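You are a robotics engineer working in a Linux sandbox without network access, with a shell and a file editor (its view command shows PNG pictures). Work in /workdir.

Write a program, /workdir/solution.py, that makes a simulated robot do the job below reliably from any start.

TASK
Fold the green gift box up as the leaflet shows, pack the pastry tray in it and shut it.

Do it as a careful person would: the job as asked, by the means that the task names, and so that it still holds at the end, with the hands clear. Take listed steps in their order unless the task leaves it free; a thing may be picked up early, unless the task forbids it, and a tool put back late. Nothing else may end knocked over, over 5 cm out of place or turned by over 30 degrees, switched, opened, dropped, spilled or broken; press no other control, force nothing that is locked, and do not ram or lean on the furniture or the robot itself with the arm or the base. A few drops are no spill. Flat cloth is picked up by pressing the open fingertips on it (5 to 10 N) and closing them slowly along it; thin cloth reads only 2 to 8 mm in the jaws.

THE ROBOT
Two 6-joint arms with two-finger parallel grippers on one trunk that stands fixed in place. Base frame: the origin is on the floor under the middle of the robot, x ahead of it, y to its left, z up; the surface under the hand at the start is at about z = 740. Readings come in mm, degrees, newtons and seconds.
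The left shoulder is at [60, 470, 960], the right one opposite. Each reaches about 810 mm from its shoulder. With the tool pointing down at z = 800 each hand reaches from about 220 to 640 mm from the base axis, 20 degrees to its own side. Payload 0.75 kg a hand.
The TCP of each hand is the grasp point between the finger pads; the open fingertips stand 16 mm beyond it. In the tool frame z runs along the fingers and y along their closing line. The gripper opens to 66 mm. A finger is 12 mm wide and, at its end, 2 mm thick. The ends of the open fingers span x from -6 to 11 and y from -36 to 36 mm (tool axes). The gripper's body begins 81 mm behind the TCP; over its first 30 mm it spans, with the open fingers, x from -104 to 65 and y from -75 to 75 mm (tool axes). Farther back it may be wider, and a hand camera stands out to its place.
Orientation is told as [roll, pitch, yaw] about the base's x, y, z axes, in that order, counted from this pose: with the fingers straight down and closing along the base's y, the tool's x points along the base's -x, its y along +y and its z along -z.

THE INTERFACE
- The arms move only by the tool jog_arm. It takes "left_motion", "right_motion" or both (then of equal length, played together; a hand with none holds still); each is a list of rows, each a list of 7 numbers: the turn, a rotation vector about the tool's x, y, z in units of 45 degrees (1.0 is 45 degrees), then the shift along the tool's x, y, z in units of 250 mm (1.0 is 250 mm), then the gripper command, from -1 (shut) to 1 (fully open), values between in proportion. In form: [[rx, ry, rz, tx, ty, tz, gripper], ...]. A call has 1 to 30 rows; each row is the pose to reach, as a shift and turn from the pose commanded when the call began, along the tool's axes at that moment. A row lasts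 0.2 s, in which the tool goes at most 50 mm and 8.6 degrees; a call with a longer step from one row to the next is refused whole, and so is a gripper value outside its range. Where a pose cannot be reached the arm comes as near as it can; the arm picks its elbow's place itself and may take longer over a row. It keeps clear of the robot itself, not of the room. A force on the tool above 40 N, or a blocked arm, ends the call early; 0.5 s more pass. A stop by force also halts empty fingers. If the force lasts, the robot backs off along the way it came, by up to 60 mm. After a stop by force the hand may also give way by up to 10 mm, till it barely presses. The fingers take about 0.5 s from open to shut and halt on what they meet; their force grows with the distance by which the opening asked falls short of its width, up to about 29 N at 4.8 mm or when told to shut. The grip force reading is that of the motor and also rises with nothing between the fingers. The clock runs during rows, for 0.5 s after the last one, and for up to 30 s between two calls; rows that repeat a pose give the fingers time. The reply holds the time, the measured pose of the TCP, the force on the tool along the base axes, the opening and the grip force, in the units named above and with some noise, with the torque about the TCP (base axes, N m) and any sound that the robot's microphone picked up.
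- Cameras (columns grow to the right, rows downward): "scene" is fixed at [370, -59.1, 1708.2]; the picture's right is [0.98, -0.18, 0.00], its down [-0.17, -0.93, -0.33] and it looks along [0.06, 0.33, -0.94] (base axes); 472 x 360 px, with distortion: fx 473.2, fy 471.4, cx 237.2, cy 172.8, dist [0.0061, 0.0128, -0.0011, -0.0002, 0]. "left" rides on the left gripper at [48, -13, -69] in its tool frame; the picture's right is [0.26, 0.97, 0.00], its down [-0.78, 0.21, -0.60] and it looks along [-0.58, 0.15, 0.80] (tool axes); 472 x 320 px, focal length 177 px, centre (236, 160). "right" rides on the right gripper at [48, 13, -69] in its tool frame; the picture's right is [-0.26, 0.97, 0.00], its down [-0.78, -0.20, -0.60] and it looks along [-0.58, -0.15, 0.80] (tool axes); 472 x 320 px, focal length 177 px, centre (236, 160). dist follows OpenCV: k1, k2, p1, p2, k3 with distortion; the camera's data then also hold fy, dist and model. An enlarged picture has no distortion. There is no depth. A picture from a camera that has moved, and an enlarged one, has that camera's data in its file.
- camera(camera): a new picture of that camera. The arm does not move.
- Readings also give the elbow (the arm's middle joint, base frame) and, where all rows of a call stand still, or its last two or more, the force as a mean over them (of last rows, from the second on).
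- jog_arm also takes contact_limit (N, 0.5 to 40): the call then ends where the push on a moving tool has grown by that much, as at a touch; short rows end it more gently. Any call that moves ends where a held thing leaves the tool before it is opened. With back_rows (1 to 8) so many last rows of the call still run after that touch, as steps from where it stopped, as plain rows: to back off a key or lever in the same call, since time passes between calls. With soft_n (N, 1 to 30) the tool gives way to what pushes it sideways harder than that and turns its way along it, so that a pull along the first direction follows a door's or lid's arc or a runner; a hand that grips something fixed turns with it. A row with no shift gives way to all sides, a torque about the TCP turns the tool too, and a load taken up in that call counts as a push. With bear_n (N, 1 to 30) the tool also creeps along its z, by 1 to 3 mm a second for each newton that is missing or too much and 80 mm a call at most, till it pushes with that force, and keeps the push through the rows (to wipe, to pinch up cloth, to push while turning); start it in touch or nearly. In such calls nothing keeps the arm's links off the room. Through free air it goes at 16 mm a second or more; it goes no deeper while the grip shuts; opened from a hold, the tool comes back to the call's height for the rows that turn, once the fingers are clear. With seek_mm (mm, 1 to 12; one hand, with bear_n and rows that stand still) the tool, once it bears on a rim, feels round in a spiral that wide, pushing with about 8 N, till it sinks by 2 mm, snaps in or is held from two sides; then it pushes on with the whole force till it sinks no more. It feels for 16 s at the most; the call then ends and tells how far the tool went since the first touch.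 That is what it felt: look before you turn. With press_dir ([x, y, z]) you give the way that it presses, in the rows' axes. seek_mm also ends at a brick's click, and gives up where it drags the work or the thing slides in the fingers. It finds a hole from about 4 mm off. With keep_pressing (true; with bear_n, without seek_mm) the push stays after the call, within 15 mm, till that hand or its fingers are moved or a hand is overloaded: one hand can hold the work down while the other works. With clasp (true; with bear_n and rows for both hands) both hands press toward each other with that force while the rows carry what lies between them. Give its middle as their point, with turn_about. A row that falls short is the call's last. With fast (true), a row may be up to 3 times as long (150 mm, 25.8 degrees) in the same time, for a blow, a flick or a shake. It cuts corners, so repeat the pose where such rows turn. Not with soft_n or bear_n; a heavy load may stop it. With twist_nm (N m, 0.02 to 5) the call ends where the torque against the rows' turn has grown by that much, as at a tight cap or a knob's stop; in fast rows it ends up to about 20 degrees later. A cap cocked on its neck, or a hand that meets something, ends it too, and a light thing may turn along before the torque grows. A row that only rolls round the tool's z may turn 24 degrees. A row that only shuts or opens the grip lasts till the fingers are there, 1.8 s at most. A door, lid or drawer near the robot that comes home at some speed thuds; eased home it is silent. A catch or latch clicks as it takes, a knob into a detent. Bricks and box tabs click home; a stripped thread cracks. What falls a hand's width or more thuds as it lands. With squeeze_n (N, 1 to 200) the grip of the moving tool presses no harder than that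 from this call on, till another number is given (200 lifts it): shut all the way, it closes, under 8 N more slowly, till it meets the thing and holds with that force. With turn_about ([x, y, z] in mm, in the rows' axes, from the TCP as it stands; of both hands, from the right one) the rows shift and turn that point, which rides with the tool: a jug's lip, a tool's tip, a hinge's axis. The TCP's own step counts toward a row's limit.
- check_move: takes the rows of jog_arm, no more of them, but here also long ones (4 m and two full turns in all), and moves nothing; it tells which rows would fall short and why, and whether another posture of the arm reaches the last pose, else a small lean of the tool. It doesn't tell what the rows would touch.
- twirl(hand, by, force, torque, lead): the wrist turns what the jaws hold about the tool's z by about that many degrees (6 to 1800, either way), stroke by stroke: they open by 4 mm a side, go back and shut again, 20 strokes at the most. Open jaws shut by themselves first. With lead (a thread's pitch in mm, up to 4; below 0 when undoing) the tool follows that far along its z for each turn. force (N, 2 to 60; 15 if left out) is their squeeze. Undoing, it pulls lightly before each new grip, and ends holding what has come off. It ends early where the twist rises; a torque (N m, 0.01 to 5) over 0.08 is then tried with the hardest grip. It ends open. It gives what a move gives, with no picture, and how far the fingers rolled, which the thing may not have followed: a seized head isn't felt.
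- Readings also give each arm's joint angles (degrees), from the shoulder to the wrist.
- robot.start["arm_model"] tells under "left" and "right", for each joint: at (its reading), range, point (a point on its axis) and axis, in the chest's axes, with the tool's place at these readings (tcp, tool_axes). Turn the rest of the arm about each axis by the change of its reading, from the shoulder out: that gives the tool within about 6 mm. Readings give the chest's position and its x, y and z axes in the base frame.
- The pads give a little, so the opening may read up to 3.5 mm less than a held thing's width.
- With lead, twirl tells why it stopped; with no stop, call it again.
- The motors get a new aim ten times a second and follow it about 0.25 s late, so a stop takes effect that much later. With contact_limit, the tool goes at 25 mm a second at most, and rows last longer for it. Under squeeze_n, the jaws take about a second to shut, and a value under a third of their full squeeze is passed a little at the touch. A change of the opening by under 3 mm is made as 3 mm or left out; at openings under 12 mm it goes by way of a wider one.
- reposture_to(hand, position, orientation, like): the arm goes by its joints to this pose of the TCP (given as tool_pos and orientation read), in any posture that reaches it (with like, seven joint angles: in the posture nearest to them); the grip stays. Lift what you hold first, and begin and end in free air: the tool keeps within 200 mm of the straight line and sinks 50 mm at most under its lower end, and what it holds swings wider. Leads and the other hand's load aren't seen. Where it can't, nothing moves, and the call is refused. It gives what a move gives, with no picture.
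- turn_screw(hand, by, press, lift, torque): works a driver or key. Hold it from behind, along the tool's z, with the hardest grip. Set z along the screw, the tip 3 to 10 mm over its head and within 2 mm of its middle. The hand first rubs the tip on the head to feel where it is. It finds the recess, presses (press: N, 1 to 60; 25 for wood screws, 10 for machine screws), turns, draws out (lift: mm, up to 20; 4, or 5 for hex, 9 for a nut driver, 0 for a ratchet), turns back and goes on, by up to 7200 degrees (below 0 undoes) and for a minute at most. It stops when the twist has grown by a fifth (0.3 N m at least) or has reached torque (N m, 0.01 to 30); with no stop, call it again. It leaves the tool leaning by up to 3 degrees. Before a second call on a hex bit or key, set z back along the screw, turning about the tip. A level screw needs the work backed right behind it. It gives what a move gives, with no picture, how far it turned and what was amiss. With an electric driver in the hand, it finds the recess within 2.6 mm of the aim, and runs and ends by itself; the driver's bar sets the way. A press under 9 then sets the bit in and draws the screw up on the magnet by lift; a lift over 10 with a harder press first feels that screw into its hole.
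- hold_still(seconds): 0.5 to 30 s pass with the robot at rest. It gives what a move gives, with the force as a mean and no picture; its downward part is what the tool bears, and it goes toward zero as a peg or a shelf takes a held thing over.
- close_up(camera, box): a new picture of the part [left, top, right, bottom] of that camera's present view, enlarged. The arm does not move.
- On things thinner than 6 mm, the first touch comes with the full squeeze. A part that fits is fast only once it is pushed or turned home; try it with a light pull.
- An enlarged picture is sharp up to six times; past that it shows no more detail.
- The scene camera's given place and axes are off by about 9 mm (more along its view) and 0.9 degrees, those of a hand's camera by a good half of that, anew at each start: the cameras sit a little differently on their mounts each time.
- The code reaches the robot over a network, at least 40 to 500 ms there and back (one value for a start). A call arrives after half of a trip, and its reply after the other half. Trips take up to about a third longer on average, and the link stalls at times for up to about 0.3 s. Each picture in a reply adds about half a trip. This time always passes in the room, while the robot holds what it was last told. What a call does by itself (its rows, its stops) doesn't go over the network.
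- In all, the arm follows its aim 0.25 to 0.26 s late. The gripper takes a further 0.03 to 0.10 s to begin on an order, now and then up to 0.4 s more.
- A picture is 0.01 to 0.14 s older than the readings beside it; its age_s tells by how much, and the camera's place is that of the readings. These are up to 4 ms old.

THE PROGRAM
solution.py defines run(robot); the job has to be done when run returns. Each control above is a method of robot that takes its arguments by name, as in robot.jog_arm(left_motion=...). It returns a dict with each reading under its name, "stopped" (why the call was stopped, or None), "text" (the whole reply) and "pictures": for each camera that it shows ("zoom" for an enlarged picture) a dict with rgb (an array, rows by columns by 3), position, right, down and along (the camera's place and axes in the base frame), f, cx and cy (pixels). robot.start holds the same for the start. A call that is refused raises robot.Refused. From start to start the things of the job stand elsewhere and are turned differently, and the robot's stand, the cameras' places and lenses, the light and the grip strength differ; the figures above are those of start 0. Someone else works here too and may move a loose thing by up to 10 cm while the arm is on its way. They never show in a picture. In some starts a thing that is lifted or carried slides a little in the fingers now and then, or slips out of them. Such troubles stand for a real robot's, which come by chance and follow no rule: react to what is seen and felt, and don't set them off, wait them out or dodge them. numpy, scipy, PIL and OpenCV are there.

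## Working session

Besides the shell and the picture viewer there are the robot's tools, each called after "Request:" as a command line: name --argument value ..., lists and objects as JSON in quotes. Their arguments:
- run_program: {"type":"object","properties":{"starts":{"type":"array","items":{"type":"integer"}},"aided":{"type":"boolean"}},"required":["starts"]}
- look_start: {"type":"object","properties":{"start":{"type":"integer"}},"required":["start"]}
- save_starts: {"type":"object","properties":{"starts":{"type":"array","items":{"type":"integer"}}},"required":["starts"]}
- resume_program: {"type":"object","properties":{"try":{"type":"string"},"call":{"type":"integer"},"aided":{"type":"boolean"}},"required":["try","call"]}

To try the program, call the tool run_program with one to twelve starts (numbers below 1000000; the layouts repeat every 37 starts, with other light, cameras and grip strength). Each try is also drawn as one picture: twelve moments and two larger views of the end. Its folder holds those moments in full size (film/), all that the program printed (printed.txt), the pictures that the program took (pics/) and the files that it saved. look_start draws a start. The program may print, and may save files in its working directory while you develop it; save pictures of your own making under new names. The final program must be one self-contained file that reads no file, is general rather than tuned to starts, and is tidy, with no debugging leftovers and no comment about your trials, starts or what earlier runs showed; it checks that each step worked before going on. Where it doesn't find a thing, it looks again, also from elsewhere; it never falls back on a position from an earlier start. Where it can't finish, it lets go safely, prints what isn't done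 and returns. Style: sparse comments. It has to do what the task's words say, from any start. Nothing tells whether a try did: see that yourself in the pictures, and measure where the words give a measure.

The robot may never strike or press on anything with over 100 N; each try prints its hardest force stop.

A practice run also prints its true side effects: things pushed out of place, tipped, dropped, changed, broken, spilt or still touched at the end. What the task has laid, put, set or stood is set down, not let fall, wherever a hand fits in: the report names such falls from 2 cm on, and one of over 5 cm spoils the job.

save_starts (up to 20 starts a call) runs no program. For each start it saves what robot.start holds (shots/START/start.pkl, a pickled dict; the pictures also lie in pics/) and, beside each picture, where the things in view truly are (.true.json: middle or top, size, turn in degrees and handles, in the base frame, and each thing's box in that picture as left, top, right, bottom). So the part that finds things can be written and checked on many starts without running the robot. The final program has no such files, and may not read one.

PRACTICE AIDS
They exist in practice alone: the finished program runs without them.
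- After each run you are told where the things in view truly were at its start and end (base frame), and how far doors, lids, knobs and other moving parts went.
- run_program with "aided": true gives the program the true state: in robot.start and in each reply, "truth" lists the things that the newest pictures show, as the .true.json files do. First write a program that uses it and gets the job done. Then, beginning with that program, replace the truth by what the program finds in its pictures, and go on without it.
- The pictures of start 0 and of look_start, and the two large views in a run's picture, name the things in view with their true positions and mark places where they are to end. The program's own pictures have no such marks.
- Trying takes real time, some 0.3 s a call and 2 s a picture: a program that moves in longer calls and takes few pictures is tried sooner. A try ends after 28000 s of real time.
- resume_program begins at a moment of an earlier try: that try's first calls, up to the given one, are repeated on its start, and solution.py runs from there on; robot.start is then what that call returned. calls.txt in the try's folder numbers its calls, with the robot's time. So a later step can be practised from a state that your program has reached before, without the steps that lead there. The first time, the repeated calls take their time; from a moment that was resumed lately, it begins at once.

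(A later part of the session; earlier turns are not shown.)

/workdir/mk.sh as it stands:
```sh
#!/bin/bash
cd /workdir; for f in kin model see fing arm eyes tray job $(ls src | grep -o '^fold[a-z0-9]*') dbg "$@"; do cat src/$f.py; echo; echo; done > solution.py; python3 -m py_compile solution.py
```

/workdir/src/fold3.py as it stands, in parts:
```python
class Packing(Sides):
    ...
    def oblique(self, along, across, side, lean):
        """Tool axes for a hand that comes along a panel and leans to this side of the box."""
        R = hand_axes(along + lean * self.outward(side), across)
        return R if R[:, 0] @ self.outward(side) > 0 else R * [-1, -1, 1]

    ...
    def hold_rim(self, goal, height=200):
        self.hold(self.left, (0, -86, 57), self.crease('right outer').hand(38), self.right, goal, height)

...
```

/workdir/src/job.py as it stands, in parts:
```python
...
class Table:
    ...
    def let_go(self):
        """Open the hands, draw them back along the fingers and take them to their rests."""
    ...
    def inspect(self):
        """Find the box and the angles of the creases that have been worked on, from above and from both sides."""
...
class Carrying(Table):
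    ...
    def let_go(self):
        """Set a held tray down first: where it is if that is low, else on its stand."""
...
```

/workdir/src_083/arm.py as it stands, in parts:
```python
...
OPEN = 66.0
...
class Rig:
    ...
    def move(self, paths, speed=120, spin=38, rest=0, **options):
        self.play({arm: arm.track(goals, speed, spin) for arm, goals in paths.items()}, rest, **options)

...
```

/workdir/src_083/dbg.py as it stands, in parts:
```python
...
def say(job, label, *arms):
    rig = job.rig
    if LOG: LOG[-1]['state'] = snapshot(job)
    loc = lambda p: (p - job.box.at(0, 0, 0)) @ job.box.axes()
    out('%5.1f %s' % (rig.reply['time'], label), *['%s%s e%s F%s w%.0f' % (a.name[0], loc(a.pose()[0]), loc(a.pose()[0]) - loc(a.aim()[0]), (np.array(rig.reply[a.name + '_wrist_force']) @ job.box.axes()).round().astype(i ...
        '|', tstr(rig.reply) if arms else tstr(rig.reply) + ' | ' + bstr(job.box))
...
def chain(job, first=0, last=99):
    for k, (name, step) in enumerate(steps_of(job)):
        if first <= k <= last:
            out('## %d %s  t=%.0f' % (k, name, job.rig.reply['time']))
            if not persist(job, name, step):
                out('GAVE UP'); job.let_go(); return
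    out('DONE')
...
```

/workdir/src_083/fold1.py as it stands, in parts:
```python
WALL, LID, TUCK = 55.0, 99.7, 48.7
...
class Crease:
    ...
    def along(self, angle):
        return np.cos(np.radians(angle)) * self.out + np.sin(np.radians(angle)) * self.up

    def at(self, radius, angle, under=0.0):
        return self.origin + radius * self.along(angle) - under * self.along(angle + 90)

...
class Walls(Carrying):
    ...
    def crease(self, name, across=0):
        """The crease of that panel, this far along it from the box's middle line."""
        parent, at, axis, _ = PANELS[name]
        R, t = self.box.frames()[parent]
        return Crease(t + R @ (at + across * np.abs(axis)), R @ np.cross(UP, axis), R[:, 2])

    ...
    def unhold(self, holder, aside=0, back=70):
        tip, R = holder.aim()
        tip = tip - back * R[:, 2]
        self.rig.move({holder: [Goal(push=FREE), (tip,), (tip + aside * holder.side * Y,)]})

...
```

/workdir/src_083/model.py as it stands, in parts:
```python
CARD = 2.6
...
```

```bash
cd /workdir && cat > src/e2.py <<'E'
def script(job):
    job.unhold(job.left)
    self = job; worker, holder = job.right, job.left
    def goal(angle, depth, lean=0, width=OPEN, tuck=None):
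        lid, push = self.crease('lid'), 0
        rear = lid.at(LID - depth, angle, CARD / 2)
        if tuck:
            front = lid.at(LID, angle) + depth * lid.along(angle + tuck) - CARD / 2 * lid.along(angle + tuck + 90)
            lean, width = angle - 90 + tuck / 2, np.linalg.norm(front - rear)
            push = np.interp(tuck, [65, 110], [0, 3.5])
        R = self.oblique(lid.along(lean), lid.along(lean + 90), 'left', np.interp(lean, [-25, 25], [0.45, 0.85]))
        return rear + width / 2 * lid.along(lean + 90) + 2.6 * lid.along(lean), R, width, -push * lid.along(lean)
    opening = [goal(a, 20, np.interp(a, [-30, 10], [-15, -25])) for a in np.linspace(-44, 28, 5)]
    tip, R = opening[0][:2]
    self.hold_rim((tip - 85 * R[:, 2], R, OPEN))
    self.rig.move({worker: opening + [goal(32, 30, tuck=65), goal(36, 32, tuck=90), goal(41, 33, tuck=120), goal(50, 33, tuck=120)]}, speed=50, rest=10)
    self.rig.move({worker: [goal(41, 33, tuck=120), goal(32, 30, tuck=65), opening[-1]]}, speed=50)
    say(job, 'aborted', worker)
    job.let_go(); job.inspect()
    chain(job, 14, 14)
E
./mk.sh state e2
```

```text
(no output)
```

Request:
resume_program --try "084_start11009" --call 336 --aided true

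```text
start 11009: the program ran to its end; ended at 791 s after 45 calls; force stops 0; side effects: none; picture: runs/087_start11009/film.png
truly, at the start (base frame, mm): green gift box middle [321.0, 134.0, 741.0], turned -70.0 degrees; pastry tray middle [259.0, -122.0, 754.0], turned 137.0 degrees; green gift box inside top [324.0, 135.0, 743.0], turned -70.0 degrees; green gift box left back ear middle [356.0, 262.0, 741.0], turned to 0.0 degrees (shut 90.0, open 0.0); green gift box left wall top middle [270.0, 272.0, 741.0], turned to -0.0 degrees (shut 90.0, open 0.0); green gift box left outer wall middle [280.0, 243.0, 741.0], turned to -0.0 degrees (shut 90.0, open 0.0); green gift box left inner wall middle [259.0, 300.0, 741.0], turned to -0.0 degrees (shut 90.0, open 0.0); green gift box left lid wing middle [434.0, 280.0, 741.0], turned to 0.0 degrees (shut 90.0, open 0.0); green gift box back wall middle [395.0, 162.0, 741.0], turned to -0.0 degrees (shut 90.0, open 0.0); green gift box left front ear middle [211.0, 208.0, 741.0], turned to -0.0 degrees (shut 90.0, open 0.0); green gift box lid middle [467.0, 188.0, 741.0], turned to -0.0 degrees (shut 90.0, open 0.0); green gift box right front ear middle [285.0, 7.0, 741.0], turned to -0.0 degrees (shut 90.0, open 0.0); green gift box tuck flap middle [536.0, 214.0, 741.0], turned to -0.0 degrees (shut 90.0, open 0.0); green gift box right inner wall middle [382.0, -32.0, 741.0], turned to -0.0 degrees (shut 90.0, open 0.0); green gift box right wall top middle [372.0, -4.0, 741.0], turned to -0.0 degrees (shut 90.0, open 0.0); green gift box front wall middle [247.0, 107.0, 741.0], turned to 0.0 degrees (shut 90.0, open 0.0)
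truly, at the end (base frame, mm): green gift box middle [399.0, -4.0, 741.0], turned 91.0 degrees; green gift box left wall top middle [401.0, -89.0, 796.0], turned to 94.0 degrees (shut 90.0, open 0.0); green gift box right wall top middle [397.0, 81.0, 796.0], turned to 94.8 degrees (shut 90.0, open 0.0); green gift box left outer wall middle [401.0, -93.0, 769.0], turned to 89.5 degrees (shut 90.0, open 0.0); green gift box right outer wall middle [397.0, 84.0, 769.0], turned to 89.5 degrees (shut 90.0, open 0.0); green gift box left inner wall middle [401.0, -85.0, 769.0], turned to 85.2 degrees (shut 90.0, open 0.0); green gift box right inner wall middle [398.0, 77.0, 769.0], turned to 84.5 degrees (shut 90.0, open 0.0); green gift box left lid wing middle [400.0, -81.0, 774.0], turned to 89.4 degrees (shut 90.0, open 0.0); green gift box right lid wing middle [397.0, 72.0, 774.0], turned to 91.9 degrees (shut 90.0, open 0.0)
truly, parts that move: green gift box left back ear turns from 90 (shut) to 0 (open) degrees: 0 at the start, 0 to 89.4 on the way, 89.4 at the end; green gift box left wall top turns from 90 (shut) to 0 (open) degrees: -0 at the start, -0 to 94.3 on the way, 94 at the end; green gift box left outer wall turns from 90 (shut) to 0 (open) degrees: -0 at the start, -0 to 89.5 on the way, 89.5 at the end; green gift box left inner wall turns from 90 (shut) to 0 (open) degrees: -0 at the start, -0 to 85.2 on the way, 85.2 at the end; green gift box left lid wing turns from 90 (shut) to 0 (open) degrees: 0 at the start, 0 to 89.4 on the way, 89.4 at the end; green gift box back wall turns from 90 (shut) to 0 (open) degrees: -0 at the start, -0 to 91.3 on the way, 91.2 at the end; green gift box left front ear turns from 90 (shut) to 0 (open) degrees: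 -0 at the start, -0 to 89.4 on the way, 89.4 at the end; green gift box lid turns from 90 (shut) to 0 (open) degrees: -0 at the start, -33.1 to 91.4 on the way, 91.4 at the end
```

```bash
cd /workdir && ./sl 087 | sed -E 's/ tray [0-9,-]+ y-?[0-9]+ t[0-9]+//' | cut -c1-200
```

```text
/workdir/runs/087_start11009
694.1 look 0.81 0.81 | box 400,-4,741 y182 t0 F=90 B=90 lid=-33 tuck=63 Lw=89 Rw=92 | est 394.1,1.5 y181.8 F=89 B=89 lid=-31 tuck=63 Lw=92 Rw=92
700.5 holding l[  2.8 -85.   57.9] e[ 2.8  1.  -0.3] F[ 3 -3 15] w0 | box 400,-4,742 y182 t0 F=90 B=90 lid=-33 tuck=63 Lw=89 Rw=92
712.6 aborted r[ -8.8  -2.7 142.9] e[ 2.4 -3.  -1.8] F[-2 -4 -4] w66 | box 399,-4,741 y181 t0 F=90 B=91 lid=25 tuck=64 Lw=89 Rw=92
727.4 located | box 399,-4,741 y181 t0 tuck=64 Lw=89 Rw=92 | est 410.7,-4.6 y171.4 F=89 B=89 lid=-31 tuck=63 Lw=92 Rw=92
738.0 look 0.88 0.88 | box 399,-4,741 y181 t0 tuck=64 Lw=89 Rw=92 | est 395.4,-0.7 y182.0 F=89 B=89 lid=16 tuck=65 Lw=91 Rw=91
## 14 shut the lid  t=738
746.4 look 0.81 0.81 | box 399,-4,741 y181 t0 F=90 B=91 lid=13 tuck=64 Lw=89 Rw=92 | est 395.3,1.4 y181.7 F=89 B=89 lid=16 tuck=65 Lw=91 Rw=91
752.9 holding l[  0.9 -85.8  57.9] e[ 0.9  0.2 -0.3] F[ 3 -1 15] w0 | box 399,-4,742 y181 t0 F=90 B=91 lid=13 tuck=64 Lw=89 Rw=92
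755.9 astride r[ 11.7   2.  153.5] e[-1.8 -0.3  1.4] F[6 7 1] w66 | box 399,-4,742 y181 t0 F=90 B=91 lid=13 tuck=64 Lw=89 Rw=92
760.5 half shut r[-18.5   2.  102.1] e[-4.   2.   4.4] F[2 4 3] w37 | box 399,-4,741 y181 t0 F=90 B=90 lid=54 tuck=108 Lw=89 Rw=92
762.0 tuck in r[-29.4   2.6  80.2] e[-2.   2.6  2.4] F[9 8 4] w34 | box 399,-4,741 y181 t0 F=90 B=90 lid=70 tuck=107 Lw=89 Rw=92
770.3 pressed r[-50.9  -1.7  57.3] e[ 3.3 -1.7 -4.8] F[2 1 5] w49 l[  0.9 -85.6  58. ] e[ 0.9  0.4 -0.2] F[ 2  0 15] w0 | box 399,-4,741 y181 t0 F=89 B=91 lid=91 tuck=88 Lw=89 Rw=92
779.6 located | box 399,-4,741 y181 t0 Lw=89 Rw=92 | est 394.4,1.5 y181.2 F=89 B=89 lid=88 tuck=90 Lw=91 Rw=91
790.4 look 0.91 0.91 | box 399,-4,741 y181 t0 Lw=89 Rw=92 | est 394.7,-0.4 y181.9 F=89 B=89 lid=89 tuck=90 Lw=91 Rw=91
DONE
```

```bash
cd /workdir
python3 mkfinal.py; cp solution.py solution_088.py; rm -rf src_088; cp -r src src_088; wc solution.py; grep -n "say(\|out(\|TRACE\|keep_views\|open(\|pickle" solution.py; head -30 solution.py; tail -32 solution.py
```

```text
undefined set()
unused attrs set()
1705 lines; longest 120 ; over 130: 0
 1705 10503 86502 solution.py
1009:    def lay_out(self):
"""Fold the gift box, pack the pastry tray in it and shut it.

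A jointed model of the box is fitted to the green outline in the pictures, and the cameras and arms are
calibrated on the flat blank. One hand holds the box while the other folds. Units: mm, degrees, newtons.
"""
import re
from collections import namedtuple
from contextlib import suppress
from functools import partial
from itertools import product

import cv2
import numpy as np
from scipy.spatial.transform import Rotation

DOWN = np.diag([-1.0, 1.0, -1.0])
JOINTS = [0, 1, 3, 4, 5, 6]


def rot(v):
    return Rotation.from_rotvec(v).as_matrix()


def rotvec(R):
    return Rotation.from_matrix(R).as_rotvec()


def turn(axis, degrees):
    return rot(np.radians(degrees) * unit(axis))

            if job.retries:
                job.let_go()
                job.inspect()
            step()
            return True
        except (Failed, job.robot.Refused, ValueError) as trouble:
            print(f'Could not {name} yet: {trouble}')
    return False


def steps_of(job):
    steps = [('find the box', job.look_round), ('clear the tray away', job.clear_tray),
             ('lay the blank out', job.lay_out), ('raise the front wall', job.raise_front),
             ('raise the back wall', job.raise_back)]
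    steps += [(f'fold the {side} ears', partial(job.fold_ears, side)) for side in ('right', 'left')]
    steps += [(f'lock the {side} wall', partial(job.lock_side, side)) for side in SIDES]
    steps += [('check the side walls', job.check_sides), ('pack the tray', job.pack_tray)]
    steps += [(f'fold the {side} wing', partial(job.fold_wing, side)) for side in SIDES]
    return steps + [('fold the tuck', job.fold_tuck), ('shut the lid', job.shut_lid)]


def run(robot):
    job = Packing(robot)
    steps = steps_of(job)
    while steps and persist(job, *steps[0]):
        steps.pop(0)
    if steps:
        with suppress(Failed, robot.Refused):
            job.let_go()
        print('Not done:', ', '.join(name for name, _ in steps))
    else:
        print('The box is folded, packed and shut.')
```

Request:
run_program --starts '[12000,12001,12002,12003,12004,12005,12006,12007,12008,12009,12010,12011]'

```text
start 12000: the program ran to its end; ended at 618 s after 353 calls; force stops 0; side effects: none; picture: runs/088_start12000/film.png
truly, at the start (base frame, mm): green gift box middle [379.0, 117.0, 741.0], turned -70.0 degrees; pastry tray middle [512.0, -239.0, 754.0], turned 4.0 degrees; green gift box inside top [383.0, 119.0, 743.0], turned -70.0 degrees; green gift box right front ear middle [342.0, -10.0, 741.0], turned to -0.0 degrees (shut 90.0, open 0.0); green gift box right inner wall middle [439.0, -49.0, 741.0], turned to -0.0 degrees (shut 90.0, open 0.0); green gift box right wall top middle [429.0, -21.0, 741.0], turned to -0.0 degrees (shut 90.0, open 0.0); green gift box right outer wall middle [418.0, 8.0, 741.0], turned to -0.0 degrees (shut 90.0, open 0.0); green gift box front wall middle [305.0, 91.0, 741.0], turned to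 0.0 degrees (shut 90.0, open 0.0); green gift box left front ear middle [270.0, 192.0, 741.0], turned to -0.0 degrees (shut 90.0, open 0.0); green gift box left outer wall middle [340.0, 226.0, 741.0], turned to -0.0 degrees (shut 90.0, open 0.0); green gift box left wall top middle [330.0, 255.0, 741.0], turned to -0.0 degrees (shut 90.0, open 0.0); green gift box back wall middle [454.0, 144.0, 741.0], turned to -0.0 degrees (shut 90.0, open 0.0); green gift box left back ear middle [416.0, 244.0, 741.0], turned to 0.0 degrees (shut 90.0, open 0.0); green gift box left inner wall middle [319.0, 284.0, 741.0], turned to -0.0 degrees (shut 90.0, open 0.0); green gift box right back ear middle [488.0, 42.0, 741.0], turned to 0.0 degrees (shut 90.0, open 0.0); green gift box lid middle [526.0, 170.0, 741.0], turned to -0.0 degrees (shut 90.0, open 0.0)
truly, at the end (base frame, mm): green gift box middle [393.0, 2.0, 741.0], turned 87.0 degrees; green gift box left wall top middle [388.0, -83.0, 796.0], turned to 93.9 degrees (shut 90.0, open 0.0); green gift box right wall top middle [398.0, 88.0, 796.0], turned to 94.2 degrees (shut 90.0, open 0.0); green gift box left outer wall middle [388.0, -86.0, 769.0], turned to 89.5 degrees (shut 90.0, open 0.0); green gift box right outer wall middle [398.0, 91.0, 769.0], turned to 89.5 degrees (shut 90.0, open 0.0); green gift box left inner wall middle [388.0, -79.0, 769.0], turned to 85.4 degrees (shut 90.0, open 0.0); green gift box right inner wall middle [398.0, 84.0, 769.0], turned to 85.1 degrees (shut 90.0, open 0.0); green gift box left lid wing middle [388.0, -74.0, 774.0], turned to 92.5 degrees (shut 90.0, open 0.0); green gift box right lid wing middle [396.0, 79.0, 774.0], turned to 92.4 degrees (shut 90.0,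 open 0.0)
truly, parts that move: green gift box right front ear turns from 90 (shut) to 0 (open) degrees: -0 at the start, -57.8 to 153.7 on the way, 89.4 at the end; green gift box right inner wall turns from 90 (shut) to 0 (open) degrees: -0 at the start, -0.3 to 105 on the way, 85.1 at the end; green gift box right wall top turns from 90 (shut) to 0 (open) degrees: -0 at the start, -0.3 to 98.6 on the way, 94.2 at the end; green gift box right outer wall turns from 90 (shut) to 0 (open) degrees: -0 at the start, -0.1 to 90.4 on the way, 89.5 at the end; green gift box front wall turns from 90 (shut) to 0 (open) degrees: 0 at the start, 0 to 154.7 on the way, 89.3 at the end; green gift box left front ear turns from 90 (shut) to 0 (open) degrees: -0 at the start, -57.8 to 155.4 on the way, 89.4 at the end; green gift box left outer wall turns from 90 (shut) to 0 (open) degrees: -0 at the start, -0.1 to 90.4 on the way, 89.5 at the end; green gift box left wall top turns from 90 (shut) to 0 (open) degrees: -0 at the start, -0.2 to 95 on the way, 93.9 at the end
The box is folded, packed and shut.

start 12001: the program ran to its end; ended at 587 s after 360 calls; force stops 0; side effects: none; picture: runs/088_start12001/film.png
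truly, at the start (base frame, mm): green gift box middle [342.0, 78.0, 741.0], turned -35.0 degrees; pastry tray middle [420.0, -227.0, 754.0], turned -52.0 degrees; green gift box inside top [344.0, 81.0, 743.0], turned -35.0 degrees; green gift box back wall middle [388.0, 142.0, 741.0], turned to -0.0 degrees (shut 90.0, open 0.0); green gift box left outer wall middle [247.0, 145.0, 741.0], turned to -0.0 degrees (shut 90.0, open 0.0); green gift box left back ear middle [299.0, 203.0, 741.0], turned to 0.0 degrees (shut 90.0, open 0.0); green gift box front wall middle [296.0, 14.0, 741.0], turned to 0.0 degrees (shut 90.0, open 0.0); green gift box left wall top middle [222.0, 163.0, 741.0], turned to -0.0 degrees (shut 90.0, open 0.0); green gift box right front ear middle [384.0, -47.0, 741.0], turned to -0.0 degrees (shut 90.0, open 0.0); green gift box left front ear middle [209.0, 77.0, 741.0], turned to -0.0 degrees (shut 90.0, open 0.0); green gift box lid middle [433.0, 205.0, 741.0], turned to -0.0 degrees (shut 90.0, open 0.0); green gift box left inner wall middle [198.0, 181.0, 741.0], turned to -0.0 degrees (shut 90.0, open 0.0); green gift box left lid wing middle [354.0, 262.0, 741.0], turned to 0.0 degrees (shut 90.0, open 0.0); green gift box right back ear middle [474.0, 79.0, 741.0], turned to 0.0 degrees (shut 90.0, open 0.0); green gift box right outer wall middle [436.0, 11.0, 741.0], turned to -0.0 degrees (shut 90.0, open 0.0); green gift box right wall top middle [461.0, -7.0, 741.0], turned to -0.0 degrees (shut 90.0, open 0.0)
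truly, at the end (base frame, mm): green gift box middle [382.0, -3.0, 741.0], turned 90.0 degrees; green gift box left wall top middle [382.0, -88.0, 796.0], turned to 93.3 degrees (shut 90.0, open 0.0); green gift box right wall top middle [382.0, 82.0, 796.0], turned to 94.7 degrees (shut 90.0, open 0.0); green gift box left outer wall middle [382.0, -91.0, 769.0], turned to 89.5 degrees (shut 90.0, open 0.0); green gift box left inner wall middle [382.0, -84.0, 769.0], turned to 85.9 degrees (shut 90.0, open 0.0); green gift box left lid wing middle [381.0, -79.0, 774.0], turned to 91.4 degrees (shut 90.0, open 0.0); green gift box right outer wall middle [382.0, 86.0, 769.0], turned to 89.5 degrees (shut 90.0, open 0.0); green gift box right inner wall middle [382.0, 79.0, 769.0], turned to 84.6 degrees (shut 90.0, open 0.0); green gift box right lid wing middle [381.0, 74.0, 774.0], turned to 92.2 degrees (shut 90.0, open 0.0)
truly, parts that move: green gift box back wall turns from 90 (shut) to 0 (open) degrees: -0 at the start, -0 to 161.1 on the way, 91.2 at the end; green gift box left outer wall turns from 90 (shut) to 0 (open) degrees: -0 at the start, -0.1 to 90.5 on the way, 89.5 at the end; green gift box left back ear turns from 90 (shut) to 0 (open) degrees: 0 at the start, -73.5 to 90 on the way, 89.4 at the end; green gift box front wall turns from 90 (shut) to 0 (open) degrees: 0 at the start, 0 to 154.2 on the way, 89.3 at the end; green gift box left wall top turns from 90 (shut) to 0 (open) degrees: -0 at the start, -0 to 97.5 on the way, 93.3 at the end; green gift box right front ear turns from 90 (shut) to 0 (open) degrees: -0 at the start, -56.3 to 152.9 on the way, 89.4 at the end; green gift box left front ear turns from 90 (shut) to 0 (open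) degrees: -0 at the start, -56.3 to 155.6 on the way, 89.4 at the end; green gift box lid turns from 90 (shut) to 0 (open) degrees: -0 at the start, -91.9 to 91.5 on the way, 91.4 at the end
Could not clear the tray away yet: stopped in row 1 (right hand): the held thing left the tool; the commanded pose is now the measured one
The box is folded, packed and shut.

start 12002: the program ran to its end; ended at 145 s after 127 calls; force stops 0; side effects: none; picture: runs/088_start12002/film.png
truly, at the start (base frame, mm): green gift box middle [362.0, -15.0, 741.0], turned -121.0 degrees; pastry tray middle [243.0, -284.0, 754.0], turned -112.0 degrees; green gift box inside top [365.0, -17.0, 743.0], turned -121.0 degrees; green gift box left front ear middle [350.0, 117.0, 741.0], turned to -0.0 degrees (shut 90.0, open 0.0); green gift box front wall middle [294.0, 26.0, 741.0], turned to 0.0 degrees (shut 90.0, open 0.0); green gift box left outer wall middle [421.0, 85.0, 741.0], turned to -0.0 degrees (shut 90.0, open 0.0); green gift box left wall top middle [437.0, 111.0, 741.0], turned to -0.0 degrees (shut 90.0, open 0.0); green gift box left inner wall middle [452.0, 137.0, 741.0], turned to -0.0 degrees (shut 90.0, open 0.0); green gift box left back ear middle [483.0, 37.0, 741.0], turned to 0.0 degrees (shut 90.0, open 0.0); green gift box back wall middle [429.0, -55.0, 741.0], turned to -0.0 degrees (shut 90.0, open 0.0); green gift box right front ear middle [240.0, -67.0, 741.0], turned to -0.0 degrees (shut 90.0, open 0.0); green gift box right outer wall middle [302.0, -114.0, 741.0], turned to -0.0 degrees (shut 90.0, open 0.0); green gift box right back ear middle [373.0, -147.0, 741.0], turned to 0.0 degrees (shut 90.0, open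 0.0); green gift box right wall top middle [286.0, -141.0, 741.0], turned to -0.0 degrees (shut 90.0, open 0.0); green gift box left lid wing middle [546.0, -12.0, 741.0], turned to 0.0 degrees (shut 90.0, open 0.0); green gift box lid middle [496.0, -95.0, 741.0], turned to -0.0 degrees (shut 90.0, open 0.0)
truly, at the end (base frame, mm): green gift box middle [362.0, -15.0, 741.0], turned -121.0 degrees; pastry tray middle [214.0, -278.0, 754.0], turned -105.0 degrees; green gift box inside top [365.0, -17.0, 743.0], turned -121.0 degrees; green gift box right lid wing middle [446.0, -179.0, 741.0], turned to 0.0 degrees (shut 90.0, open 0.0); green gift box right inner wall middle [271.0, -167.0, 741.0], turned to -0.0 degrees (shut 90.0, open 0.0); green gift box right back ear middle [373.0, -147.0, 741.0], turned to 0.0 degrees (shut 90.0, open 0.0); green gift box right wall top middle [286.0, -141.0, 741.0], turned to -0.0 degrees (shut 90.0, open 0.0); green gift box right outer wall middle [302.0, -114.0, 741.0], turned to -0.0 degrees (shut 90.0, open 0.0); green gift box left front ear middle [350.0, 117.0, 741.0], turned to -0.0 degrees (shut 90.0, open 0.0); green gift box left inner wall middle [452.0, 137.0, 741.0], turned to -0.0 degrees (shut 90.0, open 0.0); green gift box left wall top middle [437.0, 111.0, 741.0], turned to -0.0 degrees (shut 90.0, open 0.0); green gift box left outer wall middle [421.0, 85.0, 741.0], turned to -0.0 degrees (shut 90.0, open 0.0); green gift box tuck flap middle [559.0, -133.0, 741.0], turned to -0.0 degrees (shut 90.0, open 0.0); green gift box lid middle [496.0, -95.0, 741.0], turned to -0.0 degrees (shut 90.0, open 0.0); nougat tin middle [730.0, -450.0, 770.0], turned -115.0 degrees; green gift box right front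 ear middle [240.0, -67.0, 741.0], turned to -0.0 degrees (shut 90.0, open 0.0)
truly, parts that move: green gift box left front ear turns from 90 (shut) to 0 (open) degrees: -0 at the start, -0 to -0 on the way, -0 at the end; green gift box front wall turns from 90 (shut) to 0 (open) degrees: 0 at the start, 0 to 0 on the way, 0 at the end; green gift box left outer wall turns from 90 (shut) to 0 (open) degrees: -0 at the start, -0 to -0 on the way, -0 at the end; green gift box left wall top turns from 90 (shut) to 0 (open) degrees: -0 at the start, -0 to -0 on the way, -0 at the end; green gift box left inner wall turns from 90 (shut) to 0 (open) degrees: -0 at the start, -0 to -0 on the way, -0 at the end; green gift box left back ear turns from 90 (shut) to 0 (open) degrees: 0 at the start, 0 to 0 on the way, 0 at the end; green gift box back wall turns from 90 (shut) to 0 (open) degrees: -0 at the start, -0 to -0 on the way, -0 at the end; green gift box right front ear turns from 90 (shut) to 0 (open) degrees: -0 at the start, -0 to -0 on the way, -0 at the end
Could not clear the tray away yet: stopped in row 2 (right hand): the held thing left the tool; the commanded pose is now the measured one
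Could not clear the tray away yet: stopped in row 2 (right hand): the held thing left the tool; the commanded pose is now the measured one
Could not clear the tray away yet: stopped in row 2 (right hand): the held thing left the tool; the commanded pose is now the measured one
Could not clear the tray away yet: the tray is not in sight
Could not clear the tray away yet: the tray is not in sight
Could not clear the tray away yet: the tray is not in sight
Could not clear the tray away yet: the tray is not in sight
Not done: clear the tray away, lay the blank out, raise the front wall, raise the back wall, fold the right ears, fold the left ears, lock the left wall, lock the right wall, check the side walls, pack the tray, fold the left wing, fold the right wing, fold the tuck, shut the lid

start 12003: the program ran to its end; ended at 766 s after 376 calls; force stops 0; side effects: none; picture: runs/088_start12003/film.png
truly, at the start (base frame, mm): green gift box middle [329.0, 72.0, 741.0], turned -111.0 degrees; pastry tray middle [352.0, -213.0, 754.0], turned -22.0 degrees; green gift box inside top [333.0, 70.0, 743.0], turned -111.0 degrees; green gift box left outer wall middle [370.0, 180.0, 741.0], turned to -0.0 degrees (shut 90.0, open 0.0); green gift box front wall middle [255.0, 100.0, 741.0], turned to 0.0 degrees (shut 90.0, open 0.0); green gift box left front ear middle [294.0, 200.0, 741.0], turned to -0.0 degrees (shut 90.0, open 0.0); green gift box back wall middle [403.0, 44.0, 741.0], turned to -0.0 degrees (shut 90.0, open 0.0); green gift box left wall top middle [381.0, 209.0, 741.0], turned to -0.0 degrees (shut 90.0, open 0.0); green gift box left back ear middle [440.0, 145.0, 741.0], turned to 0.0 degrees (shut 90.0, open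 0.0); green gift box left inner wall middle [391.0, 237.0, 741.0], turned to -0.0 degrees (shut 90.0, open 0.0); green gift box right outer wall middle [288.0, -37.0, 741.0], turned to -0.0 degrees (shut 90.0, open 0.0); green gift box right front ear middle [219.0, -1.0, 741.0], turned to -0.0 degrees (shut 90.0, open 0.0); green gift box lid middle [476.0, 17.0, 741.0], turned to -0.0 degrees (shut 90.0, open 0.0); green gift box left lid wing middle [510.0, 107.0, 741.0], turned to 0.0 degrees (shut 90.0, open 0.0); green gift box right back ear middle [364.0, -56.0, 741.0], turned to 0.0 degrees (shut 90.0, open 0.0); green gift box right wall top middle [277.0, -66.0, 741.0], turned to -0.0 degrees (shut 90.0, open 0.0)
truly, at the end (base frame, mm): green gift box middle [388.0, -5.0, 741.0], turned 90.0 degrees; green gift box left wall top middle [388.0, -90.0, 796.0], turned to 93.8 degrees (shut 90.0, open 0.0); green gift box right wall top middle [388.0, 80.0, 796.0], turned to 94.5 degrees (shut 90.0, open 0.0); green gift box left outer wall middle [388.0, -93.0, 769.0], turned to 89.5 degrees (shut 90.0, open 0.0); green gift box right outer wall middle [388.0, 84.0, 769.0], turned to 89.5 degrees (shut 90.0, open 0.0); green gift box left inner wall middle [388.0, -86.0, 769.0], turned to 85.5 degrees (shut 90.0, open 0.0); green gift box left lid wing middle [387.0, -80.0, 774.0], turned to 94.2 degrees (shut 90.0, open 0.0); green gift box right inner wall middle [388.0, 76.0, 769.0], turned to 84.7 degrees (shut 90.0, open 0.0); green gift box right lid wing middle [387.0, 71.0, 774.0], turned to 93.0 degrees (shut 90.0, open 0.0)
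truly, parts that move: green gift box left outer wall turns from 90 (shut) to 0 (open) degrees: -0 at the start, -0 to 90.4 on the way, 89.5 at the end; green gift box front wall turns from 90 (shut) to 0 (open) degrees: 0 at the start, 0 to 153.9 on the way, 89.3 at the end; green gift box left front ear turns from 90 (shut) to 0 (open) degrees: -0 at the start, -55.2 to 157.2 on the way, 89.4 at the end; green gift box back wall turns from 90 (shut) to 0 (open) degrees: -0 at the start, -0 to 159.6 on the way, 91.1 at the end; green gift box left wall top turns from 90 (shut) to 0 (open) degrees: -0 at the start, -0.1 to 98.8 on the way, 93.8 at the end; green gift box left back ear turns from 90 (shut) to 0 (open) degrees: 0 at the start, -68.9 to 151.6 on the way, 89.4 at the end; green gift box left inner wall turns from 90 (shut) to 0 (open) degrees: -0 at the start, -0.2 to 108.7 on the way, 85.5 at the end; green gift box right outer wall turns from 90 (shut) to 0 (open) degrees: -0 at the start, -0.1 to 90.4 on the way, 89.5 at the end
The box is folded, packed and shut.

start 12004: the program ran to its end; ended at 580 s after 353 calls; force stops 0; side effects: none; picture: runs/088_start12004/film.png
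truly, at the start (base frame, mm): green gift box middle [334.0, 278.0, 741.0], turned -123.0 degrees; pastry tray middle [353.0, -138.0, 754.0], turned 175.0 degrees; green gift box inside top [337.0, 276.0, 743.0], turned -123.0 degrees; green gift box right inner wall middle [237.0, 130.0, 741.0], turned to -0.0 degrees (shut 90.0, open 0.0); green gift box right back ear middle [340.0, 146.0, 741.0], turned to 0.0 degrees (shut 90.0, open 0.0); green gift box right wall top middle [253.0, 156.0, 741.0], turned to -0.0 degrees (shut 90.0, open 0.0); green gift box right lid wing middle [412.0, 111.0, 741.0], turned to 0.0 degrees (shut 90.0, open 0.0); green gift box right outer wall middle [270.0, 181.0, 741.0], turned to -0.0 degrees (shut 90.0, open 0.0); green gift box right front ear middle [210.0, 231.0, 741.0], turned to -0.0 degrees (shut 90.0, open 0.0); green gift box back wall middle [400.0, 235.0, 741.0], turned to -0.0 degrees (shut 90.0, open 0.0); green gift box lid middle [465.0, 193.0, 741.0], turned to -0.0 degrees (shut 90.0, open 0.0); green gift box left front ear middle [328.0, 411.0, 741.0], turned to -0.0 degrees (shut 90.0, open 0.0); green gift box tuck flap middle [526.0, 152.0, 741.0], turned to -0.0 degrees (shut 90.0, open 0.0); green gift box left wall top middle [414.0, 401.0, 741.0], turned to -0.0 degrees (shut 90.0, open 0.0); green gift box left inner wall middle [431.0, 426.0, 741.0], turned to -0.0 degrees (shut 90.0, open 0.0); green gift box left outer wall middle [397.0, 375.0, 741.0], turned to -0.0 degrees (shut 90.0, open 0.0)
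truly, at the end (base frame, mm): green gift box right wall top middle [398.0, 85.0, 796.0], turned to 94.6 degrees (shut 90.0, open 0.0); green gift box left wall top middle [396.0, -86.0, 797.0], turned to 88.4 degrees (shut 90.0, open 0.0); green gift box right outer wall middle [398.0, 88.0, 769.0], turned to 89.5 degrees (shut 90.0, open 0.0); green gift box left outer wall middle [396.0, -89.0, 769.0], turned to 89.5 degrees (shut 90.0, open 0.0); green gift box right inner wall middle [398.0, 81.0, 769.0], turned to 84.7 degrees (shut 90.0, open 0.0); green gift box left inner wall middle [396.0, -82.0, 770.0], turned to 90.9 degrees (shut 90.0, open 0.0); green gift box right lid wing middle [397.0, 75.0, 774.0], turned to 93.2 degrees (shut 90.0, open 0.0); green gift box left lid wing middle [395.0, -77.0, 774.0], turned to 91.0 degrees (shut 90.0, open 0.0)
truly, parts that move: green gift box right inner wall turns from 90 (shut) to 0 (open) degrees: -0 at the start, -0 to 108.8 on the way, 84.7 at the end; green gift box right back ear turns from 90 (shut) to 0 (open) degrees: 0 at the start, -70.7 to 90 on the way, 89.4 at the end; green gift box right wall top turns from 90 (shut) to 0 (open) degrees: -0 at the start, -0.2 to 98.6 on the way, 94.6 at the end; green gift box right lid wing turns from 90 (shut) to 0 (open) degrees: 0 at the start, 0 to 159.5 on the way, 93.2 at the end; green gift box right outer wall turns from 90 (shut) to 0 (open) degrees: -0 at the start, -0 to 90.4 on the way, 89.5 at the end; green gift box right front ear turns from 90 (shut) to 0 (open) degrees: -0 at the start, -53.4 to 151.4 on the way, 89.4 at the end; green gift box back wall turns from 90 (shut) to 0 (open) degrees: -0 at the start, -0 to 160.2 on the way, 91.1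 at the end; green gift box lid turns from 90 (shut) to 0 (open) degrees: -0 at the start, -92.8 to 91.5 on the way, 91.5 at the end
The box is folded, packed and shut.

start 12005: the program ran to its end; ended at 622 s after 334 calls; force stops 0; side effects: none; picture: runs/088_start12005/film.png
truly, at the start (base frame, mm): green gift box middle [363.0, 20.0, 741.0], turned -70.0 degrees; pastry tray middle [307.0, -222.0, 754.0], turned 55.0 degrees; green gift box inside top [366.0, 21.0, 743.0], turned -70.0 degrees; green gift box left outer wall middle [324.0, 129.0, 741.0], turned to -0.0 degrees (shut 90.0, open 0.0); green gift box left wall top middle [313.0, 158.0, 741.0], turned to -0.0 degrees (shut 90.0, open 0.0); green gift box left back ear middle [400.0, 147.0, 741.0], turned to 0.0 degrees (shut 90.0, open 0.0); green gift box left inner wall middle [303.0, 186.0, 741.0], turned to -0.0 degrees (shut 90.0, open 0.0); green gift box left front ear middle [253.0, 95.0, 741.0], turned to -0.0 degrees (shut 90.0, open 0.0); green gift box back wall middle [437.0, 46.0, 741.0], turned to -0.0 degrees (shut 90.0, open 0.0); green gift box front wall middle [288.0, -7.0, 741.0], turned to 0.0 degrees (shut 90.0, open 0.0); green gift box left lid wing middle [478.0, 164.0, 741.0], turned to 0.0 degrees (shut 90.0, open 0.0); green gift box lid middle [510.0, 72.0, 741.0], turned to -0.0 degrees (shut 90.0, open 0.0); green gift box right outer wall middle [402.0, -90.0, 741.0], turned to -0.0 degrees (shut 90.0, open 0.0); green gift box right back ear middle [472.0, -55.0, 741.0], turned to 0.0 degrees (shut 90.0, open 0.0); green gift box right front ear middle [326.0, -107.0, 741.0], turned to -0.0 degrees (shut 90.0, open 0.0);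 green gift box tuck flap middle [579.0, 97.0, 741.0], turned to -0.0 degrees (shut 90.0, open 0.0)
truly, at the end (base frame, mm): green gift box middle [396.0, 5.0, 741.0], turned 91.0 degrees; green gift box right wall top middle [394.0, 90.0, 796.0], turned to 94.1 degrees (shut 90.0, open 0.0); green gift box right outer wall middle [394.0, 93.0, 769.0], turned to 89.5 degrees (shut 90.0, open 0.0); green gift box left wall top middle [398.0, -80.0, 796.0], turned to 93.8 degrees (shut 90.0, open 0.0); green gift box right inner wall middle [394.0, 86.0, 769.0], turned to 85.1 degrees (shut 90.0, open 0.0); green gift box right lid wing middle [393.0, 81.0, 774.0], turned to 92.8 degrees (shut 90.0, open 0.0); green gift box left outer wall middle [398.0, -84.0, 769.0], turned to 89.5 degrees (shut 90.0, open 0.0); green gift box left inner wall middle [397.0, -76.0, 769.0], turned to 85.5 degrees (shut 90.0, open 0.0); green gift box left lid wing middle [397.0, -71.0, 774.0], turned to 91.9 degrees (shut 90.0, open 0.0)
truly, parts that move: green gift box left outer wall turns from 90 (shut) to 0 (open) degrees: -0 at the start, -0.1 to 90.4 on the way, 89.5 at the end; green gift box left wall top turns from 90 (shut) to 0 (open) degrees: -0 at the start, -0 to 98.6 on the way, 93.8 at the end; green gift box left back ear turns from 90 (shut) to 0 (open) degrees: 0 at the start, -73.2 to 154 on the way, 89.5 at the end; green gift box left inner wall turns from 90 (shut) to 0 (open) degrees: -0 at the start, -0.1 to 109.3 on the way, 85.5 at the end; green gift box left front ear turns from 90 (shut) to 0 (open) degrees: -0 at the start, -66 to 156.1 on the way, 89.4 at the end; green gift box back wall turns from 90 (shut) to 0 (open) degrees: -0 at the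 start, -0.1 to 161 on the way, 91.2 at the end; green gift box front wall turns from 90 (shut) to 0 (open) degrees: 0 at the start, 0 to 157.2 on the way, 89.2 at the end; green gift box left lid wing turns from 90 (shut) to 0 (open) degrees: 0 at the start, 0 to 156.3 on the way, 91.9 at the end
The box is folded, packed and shut.

start 12006: the program ran to its end; ended at 610 s after 364 calls; force stops 0; side effects: none; picture: runs/088_start12006/film.png
truly, at the start (base frame, mm): green gift box middle [312.0, 270.0, 741.0], turned -93.0 degrees; pastry tray middle [484.0, -54.0, 754.0], turned 67.0 degrees; green gift box inside top [316.0, 270.0, 743.0], turned -93.0 degrees; green gift box right inner wall middle [303.0, 94.0, 741.0], turned to -0.0 degrees (shut 90.0, open 0.0); green gift box left outer wall middle [318.0, 386.0, 741.0], turned to -0.0 degrees (shut 90.0, open 0.0); green gift box right wall top middle [304.0, 124.0, 741.0], turned to -0.0 degrees (shut 90.0, open 0.0); green gift box left wall top middle [320.0, 417.0, 741.0], turned to -0.0 degrees (shut 90.0, open 0.0); green gift box left back ear middle [395.0, 373.0, 741.0], turned to 0.0 degrees (shut 90.0, open 0.0); green gift box left front ear middle [240.0, 382.0, 741.0], turned to -0.0 degrees (shut 90.0, open 0.0); green gift box left inner wall middle [321.0, 447.0, 741.0], turned to -0.0 degrees (shut 90.0, open 0.0); green gift box right back ear middle [384.0, 159.0, 741.0], turned to 0.0 degrees (shut 90.0, open 0.0); green gift box right outer wall middle [306.0, 155.0, 741.0], turned to -0.0 degrees (shut 90.0, open 0.0); green gift box back wall middle [391.0, 266.0, 741.0], turned to -0.0 degrees (shut 90.0, open 0.0); green gift box front wall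 middle [233.0, 275.0, 741.0], turned to 0.0 degrees (shut 90.0, open 0.0); green gift box left lid wing middle [474.0, 359.0, 741.0], turned to 0.0 degrees (shut 90.0, open 0.0); green gift box right lid wing middle [464.0, 165.0, 741.0], turned to 0.0 degrees (shut 90.0, open 0.0)
truly, at the end (base frame, mm): green gift box middle [387.0, -3.0, 741.0], turned 91.0 degrees; green gift box left wall top middle [389.0, -88.0, 796.0], turned to 90.8 degrees (shut 90.0, open 0.0); green gift box right wall top middle [385.0, 82.0, 796.0], turned to 94.2 degrees (shut 90.0, open 0.0); green gift box left outer wall middle [389.0, -91.0, 769.0], turned to 89.5 degrees (shut 90.0, open 0.0); green gift box left inner wall middle [389.0, -84.0, 770.0], turned to 88.4 degrees (shut 90.0, open 0.0); green gift box left lid wing middle [388.0, -79.0, 774.0], turned to 93.1 degrees (shut 90.0, open 0.0); green gift box left front ear middle [418.0, -87.0, 768.0], turned to 89.4 degrees (shut 90.0, open 0.0); green gift box right outer wall middle [385.0, 86.0, 769.0], turned to 89.5 degrees (shut 90.0, open 0.0); green gift box right back ear middle [357.0, 82.0, 767.0], turned to 89.4 degrees (shut 90.0, open 0.0); green gift box right inner wall middle [385.0, 79.0, 769.0], turned to 85.1 degrees (shut 90.0, open 0.0); green gift box right lid wing middle [385.0, 74.0, 774.0], turned to 91.8 degrees (shut 90.0, open 0.0); green gift box right front ear middle [415.0, 83.0, 768.0], turned to 89.4 degrees (shut 90.0, open 0.0); leaflet middle [717.0, 259.0, 873.0], turned -89.0 degrees
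truly, parts that move: green gift box right inner wall turns from 90 (shut) to 0 (open) degrees: -0 at the start, -0.2 to 111.1 on the way, 85.1 at the end; green gift box left outer wall turns from 90 (shut) to 0 (open) degrees: -0 at the start, -0 to 90.4 on the way, 89.5 at the end; green gift box right wall top turns from 90 (shut) to 0 (open) degrees: -0 at the start, -0.2 to 99.2 on the way, 94.2 at the end; green gift box left wall top turns from 90 (shut) to 0 (open) degrees: -0 at the start, -0 to 91.5 on the way, 90.8 at the end; green gift box left back ear turns from 90 (shut) to 0 (open) degrees: 0 at the start, -72.1 to 90 on the way, 89.4 at the end; green gift box left front ear turns from 90 (shut) to 0 (open) degrees: -0 at the start, -50.5 to 157.1 on the way, 89.4 at the end; green gift box left inner wall turns from 90 (shut) to 0 (open) degrees: -0 at the start, -0 to 106.2 on the way, 88.4 at the end; green gift box right back ear turns from 90 (shut) to 0 (open) degrees: 0 at the start, -72.1 to 151.7 on the way, 89.4 at the end
The box is folded, packed and shut.

start 12007: the program ran to its end; ended at 593 s after 364 calls; force stops 0; side effects: none; picture: runs/088_start12007/film.png
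truly, at the start (base frame, mm): green gift box middle [307.0, 149.0, 741.0], turned -87.0 degrees; pastry tray middle [421.0, -134.0, 754.0], turned 47.0 degrees; green gift box inside top [311.0, 149.0, 743.0], turned -87.0 degrees; green gift box left back ear middle [379.0, 260.0, 741.0], turned to 0.0 degrees (shut 90.0, open 0.0); green gift box left lid wing middle [459.0, 253.0, 741.0], turned to 0.0 degrees (shut 90.0, open 0.0); green gift box left outer wall middle [301.0, 265.0, 741.0], turned to -0.0 degrees (shut 90.0, open 0.0); green gift box left wall top middle [300.0, 295.0, 741.0], turned to -0.0 degrees (shut 90.0, open 0.0); green gift box left inner wall middle [298.0, 325.0, 741.0], turned to -0.0 degrees (shut 90.0, open 0.0); green gift box back wall middle [386.0, 153.0, 741.0], turned to -0.0 degrees (shut 90.0, open 0.0); green gift box lid middle [463.0, 156.0, 741.0], turned to -0.0 degrees (shut 90.0, open 0.0); green gift box tuck flap middle [537.0, 160.0, 741.0], turned to -0.0 degrees (shut 90.0, open 0.0); green gift box left front ear middle [224.0, 252.0, 741.0], turned to -0.0 degrees (shut 90.0, open 0.0); green gift box right inner wall middle [316.0, -28.0, 741.0], turned to -0.0 degrees (shut 90.0, open 0.0); green gift box right wall top middle [314.0, 2.0, 741.0], turned to -0.0 degrees (shut 90.0, open 0.0); green gift box right outer wall middle [313.0, 33.0, 741.0], turned to -0.0 degrees (shut 90.0, open 0.0); green gift box right front ear middle [235.0, 38.0, 741.0], turned to -0.0 degrees (shut 90.0, open 0.0)
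truly, at the end (base frame, mm): green gift box left wall top middle [383.0, -88.0, 796.0], turned to 93.8 degrees (shut 90.0, open 0.0); green gift box left outer wall middle [383.0, -91.0, 769.0], turned to 89.5 degrees (shut 90.0, open 0.0); green gift box right wall top middle [388.0, 83.0, 796.0], turned to 94.6 degrees (shut 90.0, open 0.0); green gift box left inner wall middle [383.0, -84.0, 769.0], turned to 85.5 degrees (shut 90.0, open 0.0); green gift box left lid wing middle [382.0, -79.0, 774.0], turned to 91.6 degrees (shut 90.0, open 0.0); green gift box right outer wall middle [388.0, 86.0, 769.0], turned to 89.5 degrees (shut 90.0, open 0.0); green gift box right inner wall middle [388.0, 79.0, 769.0], turned to 84.7 degrees (shut 90.0, open 0.0); green gift box right lid wing middle [387.0, 74.0, 774.0], turned to 90.1 degrees (shut 90.0, open 0.0)
truly, parts that move: green gift box left back ear turns from 90 (shut) to 0 (open) degrees: 0 at the start, -69.1 to 90 on the way, 89.4 at the end; green gift box left lid wing turns from 90 (shut) to 0 (open) degrees: 0 at the start, 0 to 156.5 on the way, 91.6 at the end; green gift box left outer wall turns from 90 (shut) to 0 (open) degrees: -0 at the start, -0.1 to 90.5 on the way, 89.5 at the end; green gift box left wall top turns from 90 (shut) to 0 (open) degrees: -0 at the start, -0 to 98.1 on the way, 93.8 at the end; green gift box left inner wall turns from 90 (shut) to 0 (open) degrees: -0 at the start, -0 to 107.1 on the way, 85.5 at the end; green gift box back wall turns from 90 (shut) to 0 (open) degrees: -0 at the start, -0 to 159.7 on the way, 91.2 at the end; green gift box lid turns from 90 (shut) to 0 (open) degrees: -0 at the start, -92.2 to 91.4 on the way, 91.4 at the end; green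 gift box tuck flap turns from 90 (shut) to 0 (open) degrees: -0 at the start, -5.3 to 113.5 on the way, 88.1 at the end
The box is folded, packed and shut.

start 12008: the program ran to its end; ended at 585 s after 353 calls; force stops 0; side effects: none; picture: runs/088_start12008/film.png
truly, at the start (base frame, mm): green gift box middle [321.0, 134.0, 741.0], turned -70.0 degrees; pastry tray middle [259.0, -122.0, 754.0], turned 137.0 degrees; green gift box inside top [324.0, 135.0, 743.0], turned -70.0 degrees; green gift box left back ear middle [356.0, 262.0, 741.0], turned to 0.0 degrees (shut 90.0, open 0.0); green gift box left lid wing middle [434.0, 279.0, 741.0], turned to 0.0 degrees (shut 90.0, open 0.0); green gift box left wall top middle [270.0, 272.0, 741.0], turned to -0.0 degrees (shut 90.0, open 0.0); green gift box left inner wall middle [259.0, 300.0, 741.0], turned to -0.0 degrees (shut 90.0, open 0.0); green gift box left outer wall middle [280.0, 243.0, 741.0], turned to -0.0 degrees (shut 90.0, open 0.0); green gift box back wall middle [395.0, 162.0, 741.0], turned to -0.0 degrees (shut 90.0, open 0.0); green gift box lid middle [467.0, 188.0, 741.0], turned to -0.0 degrees (shut 90.0, open 0.0); green gift box right front ear middle [285.0, 6.0, 741.0], turned to -0.0 degrees (shut 90.0, open 0.0); green gift box tuck flap middle [536.0, 214.0, 741.0], turned to -0.0 degrees (shut 90.0, open 0.0); green gift box left front ear middle [211.0, 208.0, 741.0], turned to -0.0 degrees (shut 90.0, open 0.0); green gift box right wall top middle [372.0, -4.0, 741.0], turned to -0.0 degrees (shut 90.0, open 0.0); green gift box right outer wall middle [361.0, 25.0, 741.0], turned to -0.0 degrees (shut 90.0, open 0.0); green gift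 box right inner wall middle [382.0, -32.0, 741.0], turned to -0.0 degrees (shut 90.0, open 0.0)
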